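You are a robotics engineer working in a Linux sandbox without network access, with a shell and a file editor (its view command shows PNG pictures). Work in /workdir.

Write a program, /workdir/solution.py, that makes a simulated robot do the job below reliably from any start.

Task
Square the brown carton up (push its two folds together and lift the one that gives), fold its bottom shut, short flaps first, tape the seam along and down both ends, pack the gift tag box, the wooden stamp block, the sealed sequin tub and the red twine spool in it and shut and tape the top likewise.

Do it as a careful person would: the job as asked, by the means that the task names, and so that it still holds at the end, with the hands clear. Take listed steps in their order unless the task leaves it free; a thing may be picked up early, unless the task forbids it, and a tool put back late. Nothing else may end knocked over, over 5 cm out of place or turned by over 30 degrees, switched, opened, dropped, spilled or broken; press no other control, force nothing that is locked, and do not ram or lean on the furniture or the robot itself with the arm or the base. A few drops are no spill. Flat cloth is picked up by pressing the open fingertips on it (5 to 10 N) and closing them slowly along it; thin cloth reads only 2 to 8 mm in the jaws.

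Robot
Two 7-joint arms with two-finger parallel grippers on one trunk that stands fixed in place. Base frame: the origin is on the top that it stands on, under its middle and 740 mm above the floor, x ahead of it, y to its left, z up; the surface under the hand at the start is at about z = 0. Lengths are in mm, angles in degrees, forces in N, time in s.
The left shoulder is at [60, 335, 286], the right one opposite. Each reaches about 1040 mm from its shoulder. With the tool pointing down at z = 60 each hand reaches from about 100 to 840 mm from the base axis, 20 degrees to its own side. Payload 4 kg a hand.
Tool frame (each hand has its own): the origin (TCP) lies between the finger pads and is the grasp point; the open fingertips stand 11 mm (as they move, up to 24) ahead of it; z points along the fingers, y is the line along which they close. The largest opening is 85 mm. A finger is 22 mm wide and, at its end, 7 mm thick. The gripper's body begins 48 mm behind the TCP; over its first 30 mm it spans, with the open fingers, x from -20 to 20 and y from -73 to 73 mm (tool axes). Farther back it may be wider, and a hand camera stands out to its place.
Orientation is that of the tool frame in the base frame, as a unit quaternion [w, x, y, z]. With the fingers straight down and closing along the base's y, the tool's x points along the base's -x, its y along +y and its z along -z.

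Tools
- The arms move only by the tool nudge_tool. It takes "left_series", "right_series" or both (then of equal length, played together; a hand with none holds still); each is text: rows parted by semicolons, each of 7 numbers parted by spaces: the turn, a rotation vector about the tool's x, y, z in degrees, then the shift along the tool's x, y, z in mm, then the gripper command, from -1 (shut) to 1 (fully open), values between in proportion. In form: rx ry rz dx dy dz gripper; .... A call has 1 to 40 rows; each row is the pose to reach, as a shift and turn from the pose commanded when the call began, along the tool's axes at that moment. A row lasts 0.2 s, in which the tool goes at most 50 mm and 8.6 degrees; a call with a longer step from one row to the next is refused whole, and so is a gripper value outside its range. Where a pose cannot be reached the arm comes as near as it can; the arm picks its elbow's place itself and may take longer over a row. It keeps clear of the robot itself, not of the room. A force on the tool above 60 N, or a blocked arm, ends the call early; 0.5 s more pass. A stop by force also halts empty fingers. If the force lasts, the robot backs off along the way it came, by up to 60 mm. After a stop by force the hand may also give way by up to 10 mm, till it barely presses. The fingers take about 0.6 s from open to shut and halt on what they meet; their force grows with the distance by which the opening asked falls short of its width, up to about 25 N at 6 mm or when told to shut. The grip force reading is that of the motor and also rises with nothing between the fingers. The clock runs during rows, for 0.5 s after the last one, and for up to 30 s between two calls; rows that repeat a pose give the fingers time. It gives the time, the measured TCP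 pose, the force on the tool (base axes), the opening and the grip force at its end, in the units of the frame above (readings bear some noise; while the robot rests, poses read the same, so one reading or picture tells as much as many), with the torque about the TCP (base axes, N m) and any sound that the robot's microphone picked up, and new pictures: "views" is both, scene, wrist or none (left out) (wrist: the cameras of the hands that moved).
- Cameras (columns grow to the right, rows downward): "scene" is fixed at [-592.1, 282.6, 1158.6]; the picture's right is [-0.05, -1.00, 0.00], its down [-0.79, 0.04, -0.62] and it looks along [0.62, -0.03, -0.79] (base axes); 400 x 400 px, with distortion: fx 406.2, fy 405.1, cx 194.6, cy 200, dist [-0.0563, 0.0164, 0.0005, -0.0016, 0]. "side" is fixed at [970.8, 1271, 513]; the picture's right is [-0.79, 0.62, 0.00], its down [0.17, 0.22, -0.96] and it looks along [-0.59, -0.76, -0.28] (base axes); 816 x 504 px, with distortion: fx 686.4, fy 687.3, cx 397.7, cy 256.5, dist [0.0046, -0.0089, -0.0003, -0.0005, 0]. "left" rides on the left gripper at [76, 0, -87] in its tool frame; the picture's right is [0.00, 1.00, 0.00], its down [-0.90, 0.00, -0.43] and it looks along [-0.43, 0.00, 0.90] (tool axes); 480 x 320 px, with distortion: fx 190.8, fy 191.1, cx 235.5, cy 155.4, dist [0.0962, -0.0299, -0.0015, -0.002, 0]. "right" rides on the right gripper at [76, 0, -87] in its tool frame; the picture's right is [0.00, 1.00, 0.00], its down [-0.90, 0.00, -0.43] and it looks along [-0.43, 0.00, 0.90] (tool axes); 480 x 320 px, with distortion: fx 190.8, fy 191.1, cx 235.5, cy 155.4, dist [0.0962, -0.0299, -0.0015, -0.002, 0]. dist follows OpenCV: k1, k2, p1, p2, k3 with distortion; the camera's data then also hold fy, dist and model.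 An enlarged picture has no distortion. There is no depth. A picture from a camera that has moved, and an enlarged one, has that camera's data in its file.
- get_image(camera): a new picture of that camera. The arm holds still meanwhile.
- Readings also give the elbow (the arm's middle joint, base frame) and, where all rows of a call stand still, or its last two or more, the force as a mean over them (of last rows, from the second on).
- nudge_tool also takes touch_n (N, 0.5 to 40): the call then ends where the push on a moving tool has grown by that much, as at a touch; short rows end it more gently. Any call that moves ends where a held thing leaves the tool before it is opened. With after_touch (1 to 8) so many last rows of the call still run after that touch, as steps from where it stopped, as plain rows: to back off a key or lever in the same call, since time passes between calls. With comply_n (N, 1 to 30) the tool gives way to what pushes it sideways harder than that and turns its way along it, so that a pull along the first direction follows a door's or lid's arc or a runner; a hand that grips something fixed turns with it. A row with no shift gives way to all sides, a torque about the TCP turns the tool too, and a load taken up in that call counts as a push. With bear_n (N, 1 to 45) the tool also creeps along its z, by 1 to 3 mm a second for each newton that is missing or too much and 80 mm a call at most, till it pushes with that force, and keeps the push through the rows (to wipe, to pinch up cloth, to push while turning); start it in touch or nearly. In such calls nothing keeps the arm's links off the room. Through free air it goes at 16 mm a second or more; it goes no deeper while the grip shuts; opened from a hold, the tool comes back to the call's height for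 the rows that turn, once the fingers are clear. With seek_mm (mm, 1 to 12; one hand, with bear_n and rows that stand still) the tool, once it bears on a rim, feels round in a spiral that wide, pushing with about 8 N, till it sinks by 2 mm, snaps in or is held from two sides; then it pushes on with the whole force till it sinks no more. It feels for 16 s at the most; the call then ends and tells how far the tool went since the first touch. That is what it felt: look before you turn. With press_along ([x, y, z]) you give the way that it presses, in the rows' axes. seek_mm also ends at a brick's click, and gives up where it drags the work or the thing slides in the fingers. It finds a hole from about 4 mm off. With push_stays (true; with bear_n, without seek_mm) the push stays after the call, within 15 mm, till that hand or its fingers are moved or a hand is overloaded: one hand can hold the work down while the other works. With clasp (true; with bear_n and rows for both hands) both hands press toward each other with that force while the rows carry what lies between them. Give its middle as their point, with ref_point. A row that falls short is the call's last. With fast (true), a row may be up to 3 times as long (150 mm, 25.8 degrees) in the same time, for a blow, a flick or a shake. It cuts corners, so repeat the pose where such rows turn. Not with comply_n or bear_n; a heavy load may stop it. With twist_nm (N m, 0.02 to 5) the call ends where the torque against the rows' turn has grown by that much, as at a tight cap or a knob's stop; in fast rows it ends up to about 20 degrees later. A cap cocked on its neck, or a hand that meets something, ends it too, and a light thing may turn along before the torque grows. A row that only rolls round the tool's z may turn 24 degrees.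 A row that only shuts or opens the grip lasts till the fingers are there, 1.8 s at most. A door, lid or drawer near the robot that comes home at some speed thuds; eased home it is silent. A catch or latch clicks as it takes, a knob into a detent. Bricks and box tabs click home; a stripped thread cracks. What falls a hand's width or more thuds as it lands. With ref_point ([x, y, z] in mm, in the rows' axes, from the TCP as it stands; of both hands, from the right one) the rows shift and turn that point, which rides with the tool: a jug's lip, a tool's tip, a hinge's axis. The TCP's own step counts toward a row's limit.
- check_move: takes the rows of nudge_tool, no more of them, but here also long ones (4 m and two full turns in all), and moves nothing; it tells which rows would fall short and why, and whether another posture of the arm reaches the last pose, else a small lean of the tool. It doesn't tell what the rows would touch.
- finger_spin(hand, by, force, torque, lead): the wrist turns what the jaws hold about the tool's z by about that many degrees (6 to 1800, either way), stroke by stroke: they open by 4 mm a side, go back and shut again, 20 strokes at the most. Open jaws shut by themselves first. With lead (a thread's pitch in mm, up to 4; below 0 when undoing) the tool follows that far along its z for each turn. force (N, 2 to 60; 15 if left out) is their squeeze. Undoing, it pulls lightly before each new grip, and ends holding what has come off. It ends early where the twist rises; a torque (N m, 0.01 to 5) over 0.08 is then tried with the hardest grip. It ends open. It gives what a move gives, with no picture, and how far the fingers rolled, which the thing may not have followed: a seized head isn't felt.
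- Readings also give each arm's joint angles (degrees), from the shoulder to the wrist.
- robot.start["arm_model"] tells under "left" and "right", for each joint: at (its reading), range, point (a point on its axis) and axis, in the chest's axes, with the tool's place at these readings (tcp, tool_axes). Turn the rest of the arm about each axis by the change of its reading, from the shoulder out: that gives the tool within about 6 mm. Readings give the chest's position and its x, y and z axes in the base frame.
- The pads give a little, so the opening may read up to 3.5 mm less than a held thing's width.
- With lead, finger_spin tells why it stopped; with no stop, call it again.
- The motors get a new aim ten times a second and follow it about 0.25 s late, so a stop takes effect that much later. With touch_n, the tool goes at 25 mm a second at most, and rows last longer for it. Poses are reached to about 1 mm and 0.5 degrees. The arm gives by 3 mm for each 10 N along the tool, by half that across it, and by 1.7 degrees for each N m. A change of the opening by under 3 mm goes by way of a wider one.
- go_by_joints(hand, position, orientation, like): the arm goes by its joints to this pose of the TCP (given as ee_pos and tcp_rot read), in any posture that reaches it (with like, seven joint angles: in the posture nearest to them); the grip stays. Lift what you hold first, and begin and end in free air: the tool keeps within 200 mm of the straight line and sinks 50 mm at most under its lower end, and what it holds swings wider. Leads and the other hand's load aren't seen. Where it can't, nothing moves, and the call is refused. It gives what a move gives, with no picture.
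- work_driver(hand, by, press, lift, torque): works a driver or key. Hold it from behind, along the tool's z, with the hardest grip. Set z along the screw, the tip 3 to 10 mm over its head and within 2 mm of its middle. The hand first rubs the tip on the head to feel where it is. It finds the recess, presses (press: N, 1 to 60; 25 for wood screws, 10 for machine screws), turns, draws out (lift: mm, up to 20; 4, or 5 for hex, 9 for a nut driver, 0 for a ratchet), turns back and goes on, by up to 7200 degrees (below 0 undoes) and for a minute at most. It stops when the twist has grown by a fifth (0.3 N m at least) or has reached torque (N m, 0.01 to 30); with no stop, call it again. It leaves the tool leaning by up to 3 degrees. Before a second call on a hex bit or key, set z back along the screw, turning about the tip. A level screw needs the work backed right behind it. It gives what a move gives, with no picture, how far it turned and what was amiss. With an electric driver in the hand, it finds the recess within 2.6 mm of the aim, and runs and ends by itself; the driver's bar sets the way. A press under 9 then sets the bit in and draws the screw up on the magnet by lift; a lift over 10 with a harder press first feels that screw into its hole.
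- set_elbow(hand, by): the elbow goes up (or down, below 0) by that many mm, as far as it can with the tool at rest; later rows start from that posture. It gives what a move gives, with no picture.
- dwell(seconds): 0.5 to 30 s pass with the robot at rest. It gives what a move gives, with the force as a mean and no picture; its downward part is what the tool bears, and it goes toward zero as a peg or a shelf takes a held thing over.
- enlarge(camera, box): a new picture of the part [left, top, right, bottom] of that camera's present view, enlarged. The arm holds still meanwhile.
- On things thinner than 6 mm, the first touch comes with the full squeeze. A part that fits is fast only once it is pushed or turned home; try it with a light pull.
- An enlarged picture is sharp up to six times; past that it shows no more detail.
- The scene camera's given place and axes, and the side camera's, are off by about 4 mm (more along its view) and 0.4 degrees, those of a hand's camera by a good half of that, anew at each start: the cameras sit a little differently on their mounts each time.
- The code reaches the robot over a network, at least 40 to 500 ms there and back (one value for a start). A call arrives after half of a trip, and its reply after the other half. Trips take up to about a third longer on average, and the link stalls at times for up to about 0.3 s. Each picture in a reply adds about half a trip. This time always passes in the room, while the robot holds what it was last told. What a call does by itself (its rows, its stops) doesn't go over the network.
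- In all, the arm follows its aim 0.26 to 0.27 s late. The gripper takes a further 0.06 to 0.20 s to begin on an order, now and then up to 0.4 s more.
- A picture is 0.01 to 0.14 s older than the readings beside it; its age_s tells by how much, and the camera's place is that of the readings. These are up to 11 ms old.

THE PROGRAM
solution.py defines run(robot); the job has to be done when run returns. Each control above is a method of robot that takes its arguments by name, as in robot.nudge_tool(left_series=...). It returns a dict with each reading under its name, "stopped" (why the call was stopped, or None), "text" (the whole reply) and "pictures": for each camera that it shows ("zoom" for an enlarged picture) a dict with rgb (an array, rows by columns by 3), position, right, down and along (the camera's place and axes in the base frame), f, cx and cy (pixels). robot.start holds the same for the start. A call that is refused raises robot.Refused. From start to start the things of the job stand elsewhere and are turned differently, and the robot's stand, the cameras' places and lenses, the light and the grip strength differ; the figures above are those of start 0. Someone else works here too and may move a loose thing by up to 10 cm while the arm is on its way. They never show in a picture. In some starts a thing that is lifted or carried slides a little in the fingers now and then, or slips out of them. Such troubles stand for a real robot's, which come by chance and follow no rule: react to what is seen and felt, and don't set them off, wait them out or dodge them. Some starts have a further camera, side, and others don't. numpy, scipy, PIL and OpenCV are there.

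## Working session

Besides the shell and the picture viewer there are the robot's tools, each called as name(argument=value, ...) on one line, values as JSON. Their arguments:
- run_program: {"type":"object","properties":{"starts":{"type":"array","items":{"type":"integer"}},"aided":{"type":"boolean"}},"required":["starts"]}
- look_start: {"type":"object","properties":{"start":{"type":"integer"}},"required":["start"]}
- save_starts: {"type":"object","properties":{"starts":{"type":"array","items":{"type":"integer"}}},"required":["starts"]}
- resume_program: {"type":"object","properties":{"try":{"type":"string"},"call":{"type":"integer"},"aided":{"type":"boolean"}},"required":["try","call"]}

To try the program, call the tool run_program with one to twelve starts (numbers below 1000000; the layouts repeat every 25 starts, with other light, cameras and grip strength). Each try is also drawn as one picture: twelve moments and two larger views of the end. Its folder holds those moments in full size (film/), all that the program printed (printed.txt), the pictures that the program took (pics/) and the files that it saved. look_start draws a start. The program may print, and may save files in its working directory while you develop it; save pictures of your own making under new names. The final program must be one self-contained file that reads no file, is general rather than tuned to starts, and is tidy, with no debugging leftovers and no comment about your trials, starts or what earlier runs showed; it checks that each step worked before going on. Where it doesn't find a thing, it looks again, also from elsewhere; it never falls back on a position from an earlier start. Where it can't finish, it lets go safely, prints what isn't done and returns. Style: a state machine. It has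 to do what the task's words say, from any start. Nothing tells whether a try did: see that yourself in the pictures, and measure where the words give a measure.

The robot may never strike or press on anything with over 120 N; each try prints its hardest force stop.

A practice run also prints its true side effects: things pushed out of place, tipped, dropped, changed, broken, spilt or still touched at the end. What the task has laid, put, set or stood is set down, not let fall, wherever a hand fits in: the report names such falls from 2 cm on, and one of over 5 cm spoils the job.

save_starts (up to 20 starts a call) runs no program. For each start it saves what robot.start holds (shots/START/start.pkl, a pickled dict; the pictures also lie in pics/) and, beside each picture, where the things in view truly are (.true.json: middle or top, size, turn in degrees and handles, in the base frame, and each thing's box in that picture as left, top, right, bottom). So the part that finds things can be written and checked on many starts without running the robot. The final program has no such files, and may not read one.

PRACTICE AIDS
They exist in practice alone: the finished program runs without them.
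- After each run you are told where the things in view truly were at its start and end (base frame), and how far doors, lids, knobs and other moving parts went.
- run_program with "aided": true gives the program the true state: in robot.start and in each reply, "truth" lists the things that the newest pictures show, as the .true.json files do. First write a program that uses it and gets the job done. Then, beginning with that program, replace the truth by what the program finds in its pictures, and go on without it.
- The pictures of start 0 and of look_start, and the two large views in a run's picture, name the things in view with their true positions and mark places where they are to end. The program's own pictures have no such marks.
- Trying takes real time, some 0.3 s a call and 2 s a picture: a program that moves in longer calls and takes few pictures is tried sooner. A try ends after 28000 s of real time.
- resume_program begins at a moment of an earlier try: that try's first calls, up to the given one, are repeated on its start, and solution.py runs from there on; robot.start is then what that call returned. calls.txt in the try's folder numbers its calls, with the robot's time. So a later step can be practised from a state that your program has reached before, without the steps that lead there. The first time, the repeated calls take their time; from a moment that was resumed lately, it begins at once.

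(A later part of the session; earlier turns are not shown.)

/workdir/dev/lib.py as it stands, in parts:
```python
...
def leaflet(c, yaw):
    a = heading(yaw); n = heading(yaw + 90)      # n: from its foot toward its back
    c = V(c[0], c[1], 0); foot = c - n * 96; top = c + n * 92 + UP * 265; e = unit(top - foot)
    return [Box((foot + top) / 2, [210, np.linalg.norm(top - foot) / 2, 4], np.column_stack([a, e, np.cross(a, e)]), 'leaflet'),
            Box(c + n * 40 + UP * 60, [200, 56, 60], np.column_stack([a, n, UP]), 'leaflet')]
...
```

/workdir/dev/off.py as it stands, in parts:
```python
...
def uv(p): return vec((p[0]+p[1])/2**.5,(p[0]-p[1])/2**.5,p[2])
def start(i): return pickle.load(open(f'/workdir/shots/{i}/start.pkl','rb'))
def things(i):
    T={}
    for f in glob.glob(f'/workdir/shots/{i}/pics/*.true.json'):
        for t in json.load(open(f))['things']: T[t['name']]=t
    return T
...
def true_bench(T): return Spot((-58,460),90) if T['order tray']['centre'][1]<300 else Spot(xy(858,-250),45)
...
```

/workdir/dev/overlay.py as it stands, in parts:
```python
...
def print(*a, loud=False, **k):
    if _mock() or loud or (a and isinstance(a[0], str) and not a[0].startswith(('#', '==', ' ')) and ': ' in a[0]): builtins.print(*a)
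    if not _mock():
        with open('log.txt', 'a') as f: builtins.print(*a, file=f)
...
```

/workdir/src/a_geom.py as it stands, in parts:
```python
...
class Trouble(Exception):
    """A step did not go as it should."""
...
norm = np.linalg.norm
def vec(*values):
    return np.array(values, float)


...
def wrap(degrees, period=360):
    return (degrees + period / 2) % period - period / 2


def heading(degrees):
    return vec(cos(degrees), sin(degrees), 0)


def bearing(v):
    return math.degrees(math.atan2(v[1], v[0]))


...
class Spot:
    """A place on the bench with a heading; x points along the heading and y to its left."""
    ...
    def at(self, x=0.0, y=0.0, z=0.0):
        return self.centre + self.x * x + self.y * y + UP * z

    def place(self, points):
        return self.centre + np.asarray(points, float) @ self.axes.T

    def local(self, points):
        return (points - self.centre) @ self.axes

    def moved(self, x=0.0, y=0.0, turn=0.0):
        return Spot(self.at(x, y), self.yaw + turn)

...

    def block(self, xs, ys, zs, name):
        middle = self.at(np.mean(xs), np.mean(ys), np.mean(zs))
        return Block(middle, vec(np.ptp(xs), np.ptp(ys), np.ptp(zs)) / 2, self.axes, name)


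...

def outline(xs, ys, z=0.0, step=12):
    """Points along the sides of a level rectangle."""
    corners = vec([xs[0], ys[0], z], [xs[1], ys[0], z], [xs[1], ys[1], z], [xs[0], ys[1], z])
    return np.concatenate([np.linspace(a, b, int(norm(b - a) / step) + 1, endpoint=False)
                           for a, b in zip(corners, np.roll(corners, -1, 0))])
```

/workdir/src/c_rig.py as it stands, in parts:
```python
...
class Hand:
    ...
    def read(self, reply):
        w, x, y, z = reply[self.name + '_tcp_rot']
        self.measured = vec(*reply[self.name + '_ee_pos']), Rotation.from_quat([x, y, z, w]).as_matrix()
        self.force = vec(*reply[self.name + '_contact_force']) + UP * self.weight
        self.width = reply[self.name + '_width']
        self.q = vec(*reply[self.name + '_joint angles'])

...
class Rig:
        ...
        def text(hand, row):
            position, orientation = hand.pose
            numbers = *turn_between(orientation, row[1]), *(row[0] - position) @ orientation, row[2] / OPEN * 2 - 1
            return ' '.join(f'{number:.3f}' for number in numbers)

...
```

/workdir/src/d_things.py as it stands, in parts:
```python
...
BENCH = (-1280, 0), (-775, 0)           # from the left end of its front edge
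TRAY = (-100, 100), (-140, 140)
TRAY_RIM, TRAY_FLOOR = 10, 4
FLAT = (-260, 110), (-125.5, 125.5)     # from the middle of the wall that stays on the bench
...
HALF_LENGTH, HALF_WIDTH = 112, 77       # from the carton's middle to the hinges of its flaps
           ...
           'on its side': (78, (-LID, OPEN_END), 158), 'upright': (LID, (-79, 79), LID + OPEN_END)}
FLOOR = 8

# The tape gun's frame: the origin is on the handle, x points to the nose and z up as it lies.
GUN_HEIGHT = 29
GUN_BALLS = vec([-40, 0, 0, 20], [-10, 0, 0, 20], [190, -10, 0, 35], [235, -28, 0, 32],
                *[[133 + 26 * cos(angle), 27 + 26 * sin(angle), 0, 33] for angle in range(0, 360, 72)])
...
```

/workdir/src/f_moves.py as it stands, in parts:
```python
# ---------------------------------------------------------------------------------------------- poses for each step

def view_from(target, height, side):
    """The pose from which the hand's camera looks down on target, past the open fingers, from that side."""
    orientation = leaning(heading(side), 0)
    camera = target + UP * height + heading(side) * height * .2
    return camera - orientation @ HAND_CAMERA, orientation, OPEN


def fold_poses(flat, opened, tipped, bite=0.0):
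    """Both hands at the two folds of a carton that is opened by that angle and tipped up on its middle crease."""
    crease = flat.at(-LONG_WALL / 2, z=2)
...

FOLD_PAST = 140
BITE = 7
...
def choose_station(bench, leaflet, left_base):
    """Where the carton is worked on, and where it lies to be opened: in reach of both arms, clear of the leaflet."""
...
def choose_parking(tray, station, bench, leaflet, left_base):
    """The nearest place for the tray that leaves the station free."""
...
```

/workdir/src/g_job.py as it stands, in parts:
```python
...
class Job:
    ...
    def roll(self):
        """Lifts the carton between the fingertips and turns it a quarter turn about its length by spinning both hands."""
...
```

View /workdir/dev/m.png

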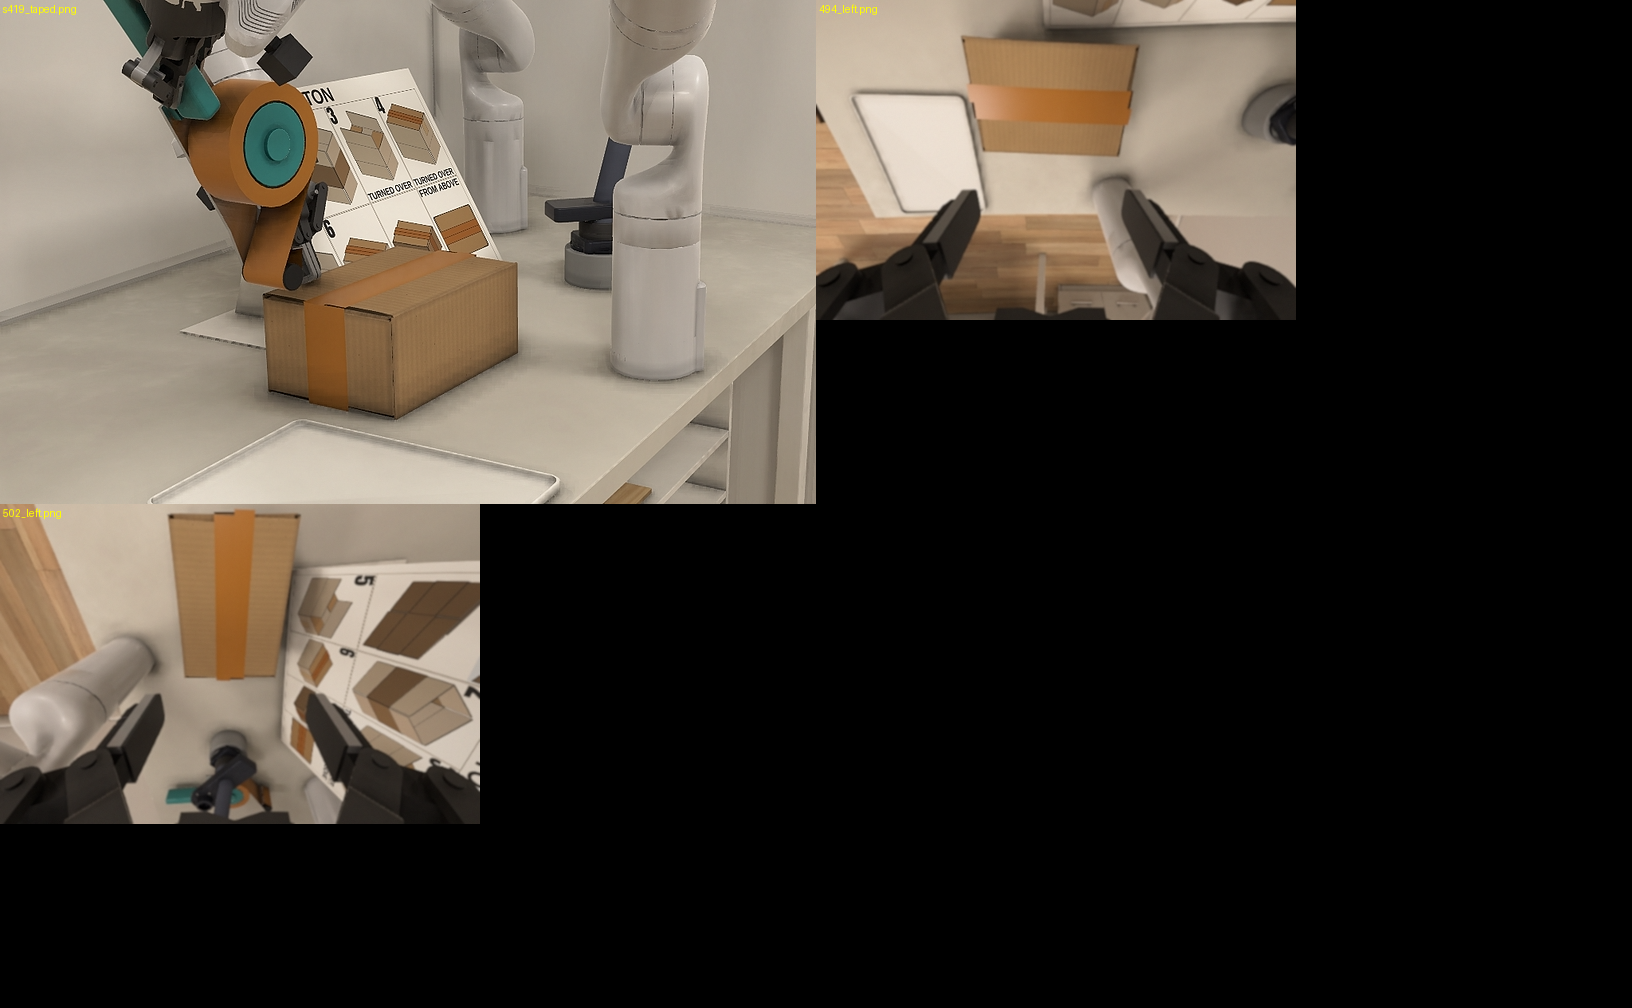

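View /workdir/runs/060_start13/film.png

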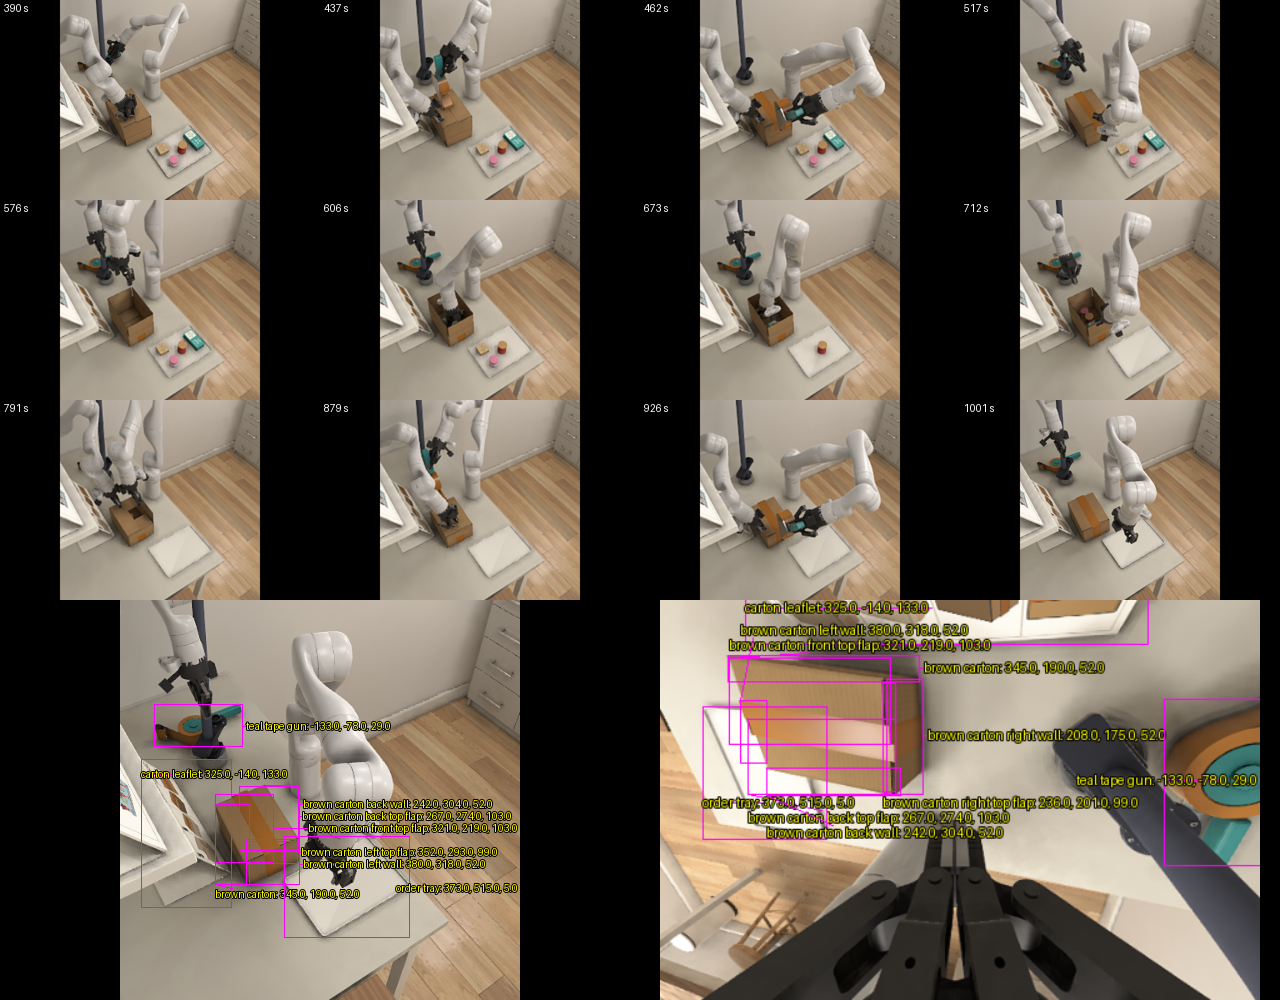

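```bash
cd /workdir
cat > dev/plan.py <<'EOF'
exec(open('/workdir/dev/off.py').read())
from PIL import Image, ImageDraw
S=.24; W,H=320,250; im=Image.new('RGB',(W*5,H*5),'white'); d=ImageDraw.Draw(im)
for i in range(25):
    T=things(i); ox,oy=i%5*W,i//5*H; B=T['order tray']['centre'][1]<300
    def px(p): q=uv(p); return (ox+(q[0]+(600 if B else 430))*S,oy+H-(q[1]+(430 if B else 300))*S*(1))
    def rect(s,xs,ys,c): d.polygon([px(s.at(x,y)) for x,y in((xs[0],ys[0]),(xs[1],ys[0]),(xs[1],ys[1]),(xs[0],ys[1]))],outline=c)
    def circ(p,r,c): x,y=px(p); d.ellipse([x-r*S,y-r*S,x+r*S,y+r*S],outline=c)
    bench=true_bench(T); rect(bench,*BENCH,'gray')
    sp=lambda n,t=0: Spot(T[n]['centre'],T[n]['yaw']+t)
    lf=sp('carton leaflet',180); rect(lf,(-210,210),(-96,96),'black'); rect(sp('order tray'),*TRAY,'blue'); rect(sp('brown carton',180),*FLAT,'orange')
    for p in((0,0,0),(60,335,0),(60,-335,0)): circ(vec(*p),50,'black')
    try:
        st,fl=choose_station(bench,lf,vec(60,335,0)); rect(st,(-112,112),(-77,77),'red'); rect(fl,*FLAT,'magenta')
        pk=choose_parking(sp('order tray'),st,bench,lf,vec(60,335,0)); rect(pk,*TRAY,'cyan')
    except Trouble as e: print(i,e)
    d.text((ox+3,oy+3),str(i),fill='black')
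im.save('/workdir/dev/m.png')
EOF
python3 dev/plan.py
```

```text
(no output)
```

View /workdir/dev/m.png

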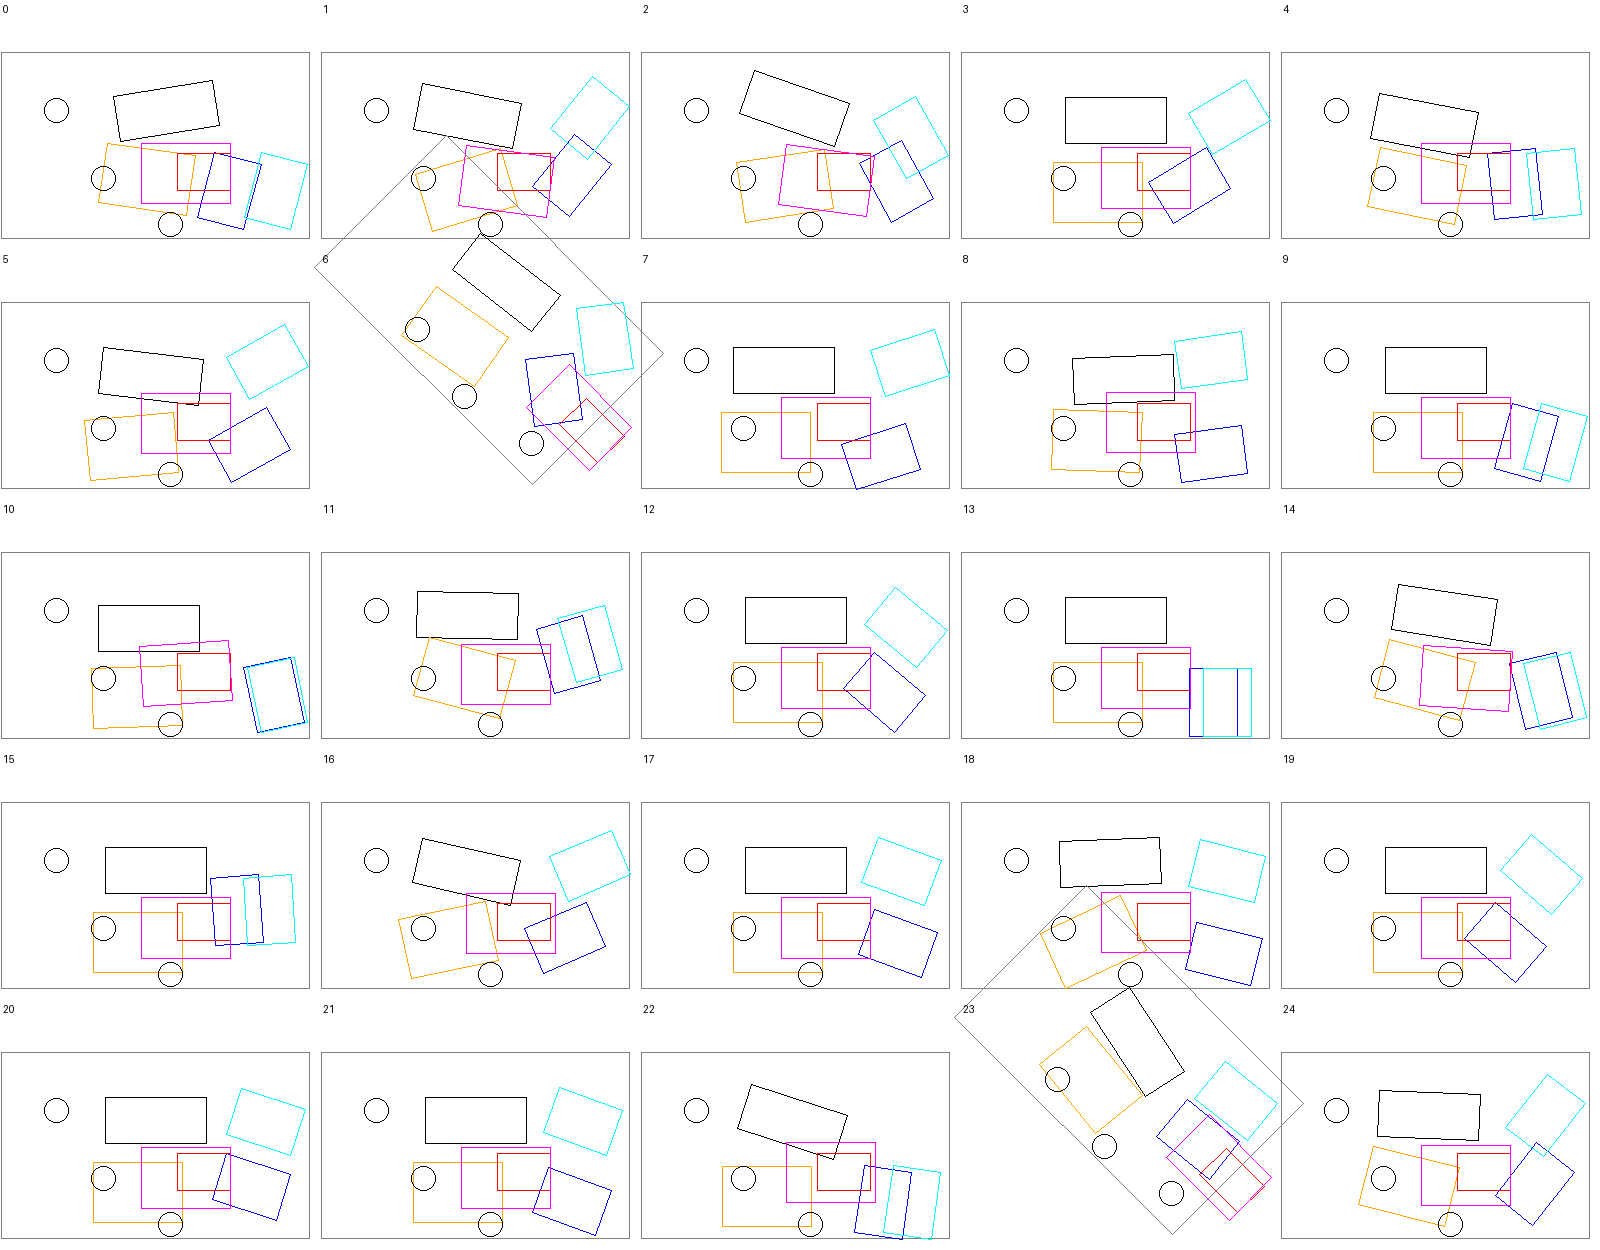

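```bash
cd /workdir; cp -r src /tmp/src_1530; python3 - <<'EOF'
s=open('src/a_geom.py').read()
old=s[s.index("def outline("):]
new='''def disc(centre, radius):
    return np.array([centre[:2] + heading(angle)[:2] * radius for angle in range(0, 360, 30)])


def hull(points):
    return cv2.convexHull(np.asarray(points, np.float32))[:, 0].astype(float)


def apart(a, b):
    """The gap between two convex outlines; below 0 where they overlap."""
    edges = np.r_[a - np.roll(a, 1, 0), b - np.roll(b, 1, 0)]
    normals = edges[:, ::-1] * [1, -1] / norm(edges, axis=1, keepdims=True)
    a, b = a @ normals.T, b @ normals.T
    return np.maximum(a.min(0) - b.max(0), b.min(0) - a.max(0)).max()


'''
s=s.replace(old,new)
s=s.replace('''    def block(self''','''    def toward(self, other, share):
        return Spot(self.centre + (other.centre - self.centre) * share, self.yaw + wrap(other.yaw - self.yaw) * share)

    def outline(self, xs, ys):
        return self.place([[xs[0], ys[0], 0], [xs[1], ys[0], 0], [xs[1], ys[1], 0], [xs[0], ys[1], 0]])[:, :2]

    def block(self''')
open('src/a_geom.py','w').write(s)

s=open('src/d_things.py').read()
s=s.replace("TRAY = (-100","LEAFLET = (-210, 210), (-96, 96)\nTRAY = (-100")
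s=s.replace("FLOOR = 8\n","STANDING = (-HALF_LENGTH - 3, HALF_LENGTH + 3), (-HALF_WIDTH - 2, HALF_WIDTH + 2)\nFLOOR = 8\n")
s=s.replace("GUN_HEIGHT = 29\n","GUN, GUN_HEIGHT = ((-55, 252), (-47, 82)), 29\n")
open('src/d_things.py','w').write(s)

s=open('src/f_moves.py').read()
s=s[:s.index("FOLD_PAST =")]
s=s.replace('''# ---------------------------------------------------------------------------------------------- poses for each step
''','''# ---------------------------------------------------------------------------------------------- poses for each step

STATION = Spot((314, 280), 45)          # where both arms reach all sides of the carton
FOLD_PAST = 140                         # card springs back, so each crease is folded further than it is to stay
SHORT_FLAP_PAST = {'bottom up': 138, 'upright': 117}
BITE = 7                                # how far the hands press in on the folds
SPIN = 140                              # the hands' spin that rolls the carton by a quarter turn
STROKE_POSTURE = vec(-10, -77, -37, 121, -34, 76, -150)     # the left arm as the tape gun's stroke begins
STROKE_ELBOW = 606                      # the height of its elbow that leads on from the middle of the stroke

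''')
s+='''class Floor:
    """Finds room on the bench, and ways along it, for the things that are slid about."""

    def __init__(self, bench, leaflet, bases):
        self.bench, self.leaflet = bench, leaflet.outline(*LEAFLET)
        self.left_base = bases[0]
        self.posts = [disc(centre, 52) for centre in (*bases, vec(0, 0))]

    def room(self, outline, others=(), overhang=0):
        """The gap that an outline keeps to the leaflet, the robot's feet, the bench's edges and the others."""
        inside = self.bench.local(np.c_[outline, np.zeros(len(outline))])[:, :2]
        edges = min(overhang - inside.max(), (inside - [BENCH[0][0], BENCH[1][0]]).min())
        return min(edges, *[apart(outline, other) for other in (self.leaflet, *self.posts, *others)])

    def station(self):
        """Where the carton stands and is rolled over."""
        def worth(spot):
            rolling = apart(spot.outline(STANDING[0], (0, 150)), self.posts[0])
            return min(self.room(spot.outline(*STANDING)), rolling + 12, 26) - .1 * norm(spot.centre - STATION.centre)

        return max((STATION.moved(x, y) for x in range(0, 61, 10) for y in range(0, 61, 5)), key=worth)

    def flat_place(self):
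        """Where the flat carton has room to open."""
        def worth(spot):
            away = .03 * norm(spot.centre - STATION.centre) + .3 * abs(spot.yaw - STATION.yaw)
            return min(self.room(spot.outline(*FLAT), overhang=30), 14) - away

        return max((STATION.moved(x, y, turn) for x in (0, 20, *range(120, 211, 15)) for y in range(0, 101, 4)
                    for turn in (0, 4, -4, 8, -8)), key=worth)

    def nearest_free(self, shape, home, others, reach):
        """The place nearest to home that keeps clear of the others and within reach of the left arm."""
        def cost(spot):
            stretch = max(0, norm(spot.centre - self.left_base) - reach)
            return norm(spot.centre - home.centre) + 2.5 * abs(spot.yaw - home.yaw) + stretch

        shifts = range(-440, 441, 20)
        spots = [Spot(home.centre + self.bench.x * x + self.bench.y * y, home.yaw + turn)
                 for x in shifts for y in shifts for turn in (0, 15, -15, 30, -30, 45, -45)]
        least = min(10, self.room(home.outline(*shape), overhang=25))
        for spot in sorted(spots, key=cost):
            if self.room(spot.outline(*shape), others, overhang=25) >= least:
                return spot
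        raise Trouble('there is no room on the bench')

    def way(self, shape, start, goal, others):
        """Places that lead from start to goal past the leaflet and the others."""
        others = [self.leaflet, *others]
        needs = [min(14, *[apart(end.outline(*shape), other) for end in (start, goal)]) for other in others]

        def through(via):
            return [start] + [a.toward(b, share) for a, b in ((start, via), (via, goal)) for share in (.25, .5, .75, 1)]

        def worth(via):
            lack = min(apart(spot.outline(*shape), other) - need for spot in through(via) for other, need in zip(others, needs))
            detour = norm(via.centre - start.centre) + norm(via.centre - goal.centre)
            return min(lack, 0) - .03 * detour - .001 * norm(via.centre - start.toward(goal, .5).centre)

        aside = heading(bearing(goal.centre - start.centre) + 90)
        return through(max((Spot(start.toward(goal, share).centre + aside * by, start.toward(goal, turned).yaw)
                            for share in (.5, .25, .75) for turned in (share, 0, 1)
                            for by in (0, 20, -20, 45, -45, 80, -80, 130, -130)), key=worth))


'''
open('src/f_moves.py','w').write(s)
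EOF
cat > dev/plan.py <<'EOF'
exec(open('/workdir/dev/off.py').read())
from PIL import Image, ImageDraw
S=.24; W,H=320,250; im=Image.new('RGB',(W*5,H*5),'white'); d=ImageDraw.Draw(im)
for i in range(25):
    T=things(i); ox,oy=i%5*W,i//5*H; bench=true_bench(T); t0=time.time()
    def px(p): q=bench.local(vec(p[0],p[1],0)); return (ox+(q[0]+1290)*S,oy+H-40+q[1]*S)
    def poly(P,c): d.polygon([px(p) for p in P],outline=c)
    poly(bench.outline(*BENCH),'gray')
    sp=lambda n,t=0: Spot(T[n]['centre'],T[n]['yaw']+t)
    F=Floor(bench,sp('carton leaflet',180),[vec(60,335,0),vec(60,-335,0)]); tray,flat=sp('order tray'),sp('brown carton',180)
    for P in (F.leaflet,*F.posts): poly(P,'black')
    st,fl=F.station(),F.flat_place()
    work=[hull(np.r_[flat.outline(*FLAT),fl.outline(*FLAT)]),fl.outline((0,150),(-130,130)),st.outline((-150,150),(-90,140))]
    pk=F.nearest_free(TRAY,tray,work,520); w1=F.way(TRAY,tray,pk,[flat.outline(*FLAT),*F.posts]); w2=F.way(FLAT,flat,fl,[pk.outline(*TRAY)])
    end=F.nearest_free(STANDING,st,[hull(np.r_[tray.outline(*TRAY),pk.outline(*TRAY)])],520); w3=F.way(STANDING,st,end,[pk.outline(*TRAY),*F.posts])
    for s in w1[4:5]: poly(s.outline(*TRAY),'#ccf')
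    for s in w2[4:5]: poly(s.outline(*FLAT),'#fdb')
    poly(tray.outline(*TRAY),'blue'); poly(flat.outline(*FLAT),'orange'); poly(st.outline(*STANDING),'red'); poly(fl.outline(*FLAT),'magenta'); poly(pk.outline(*TRAY),'cyan'); poly(end.outline(*STANDING),'green')
    d.text((ox+3,oy+3),str(i),fill='black')
    g=lambda sh,w,os: min(apart(s.outline(*sh),o) for s in w for o in os)
    print(i,'st',uv(st.centre)[:2].round(),'%.0f'%F.room(st.outline(*STANDING)),'flat',uv(fl.centre)[:2].round(),fl.yaw,'%.0f'%F.room(fl.outline(*FLAT),overhang=30),'park %.0f %.0f'%(norm(pk.centre-tray.centre),pk.yaw-tray.yaw),'ways %.0f %.0f %.0f'%(g(TRAY,w1,[F.leaflet,flat.outline(*FLAT),*F.posts]),g(FLAT,w2,[F.leaflet,pk.outline(*TRAY)]),g(STANDING,w3,[F.leaflet,*F.posts])),'end %.0f'%norm(end.centre-st.centre),'cpu %.1f'%(time.time()-t0))
im.save('/workdir/dev/m.png')
EOF
python3 dev/plan.py
```

```text
0 st [420.  24.] 85 flat [420.  24.] 45.0 16 park 180 0 ways 44 14 46 end 122 cpu 2.0
1 st [420.  19.] 26 flat [585. -16.] 45.0 14 park 303 0 ways 14 10 26 end 120 cpu 3.5
2 st [420.  24.] 28 flat [420. -12.] 49.0 14 park 80 15 ways 119 14 28 end 80 cpu 1.6
3 st [420.  24.] 41 flat [420.   4.] 45.0 14 park 200 30 ways 25 14 41 end 200 cpu 2.9
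4 st [460. -21.] 27 flat [615. -56.] 45.0 15 park 281 0 ways 25 15 27 end 160 cpu 2.8
5 st [450. -11.] 26 flat [615. -48.] 45.0 17 park 301 15 ways 10 17 14 end 146 cpu 3.3Traceback (most recent call last):
  File "/workdir/dev/plan.py", line 14, in <module>
    pk=F.nearest_free(TRAY,tray,work,520); w1=F.way(TRAY,tray,pk,[flat.outline(*FLAT),*F.posts]); w2=F.way(FLAT,flat,fl,[pk.outline(*TRAY)])
  File "/workdir/src/f_moves.py", line 147, in nearest_free
    raise Trouble('there is no room on the bench')
Trouble: there is no room on the bench
```

View /workdir/dev/m.png

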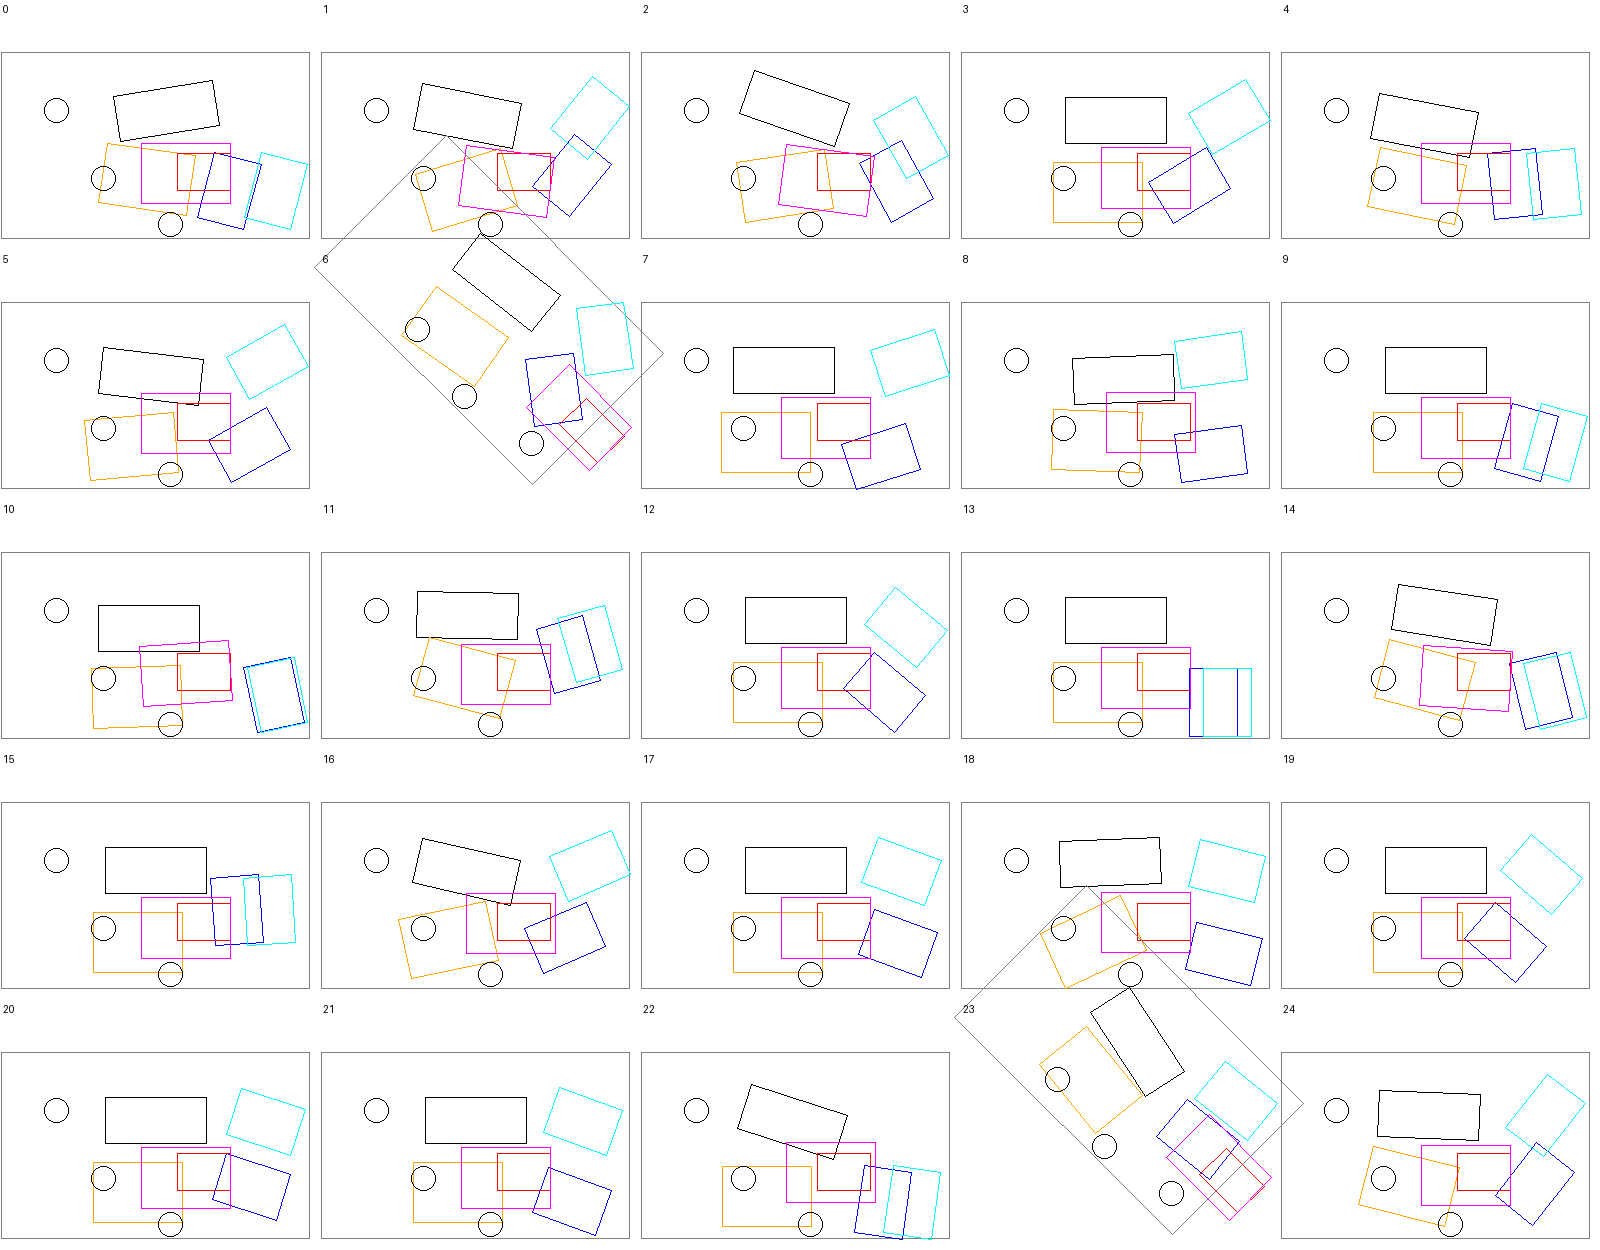

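```bash
cd /workdir && ls && wc -l src/*.py dev/*.py
```

```text
__pycache__
dev
pics
runs
shots
solution.py
src
start0
   180 src/a_geom.py
   181 src/b_arm.py
   204 src/c_rig.py
    71 src/d_things.py
   167 src/f_moves.py
   549 src/g_job.py
    16 dev/build.py
    41 dev/dry.py
    16 dev/e1.py
    24 dev/e2.py
    11 dev/e3.py
    18 dev/geo.py
     9 dev/hex.py
     1 dev/hex_start.py
    17 dev/layouts.py
   360 dev/lib.py
   127 dev/lib0.py
   184 dev/lib1.py
    49 dev/lib2.py
    40 dev/mock.py
    14 dev/mont.py
    62 dev/off.py
   112 dev/overlay.py
    22 dev/plan.py
     6 dev/t.py
    10 dev/tab.py
    30 dev/x1.py
    25 dev/x2.py
    17 dev/x3.py
    14 dev/x4.py
  2577 total
```

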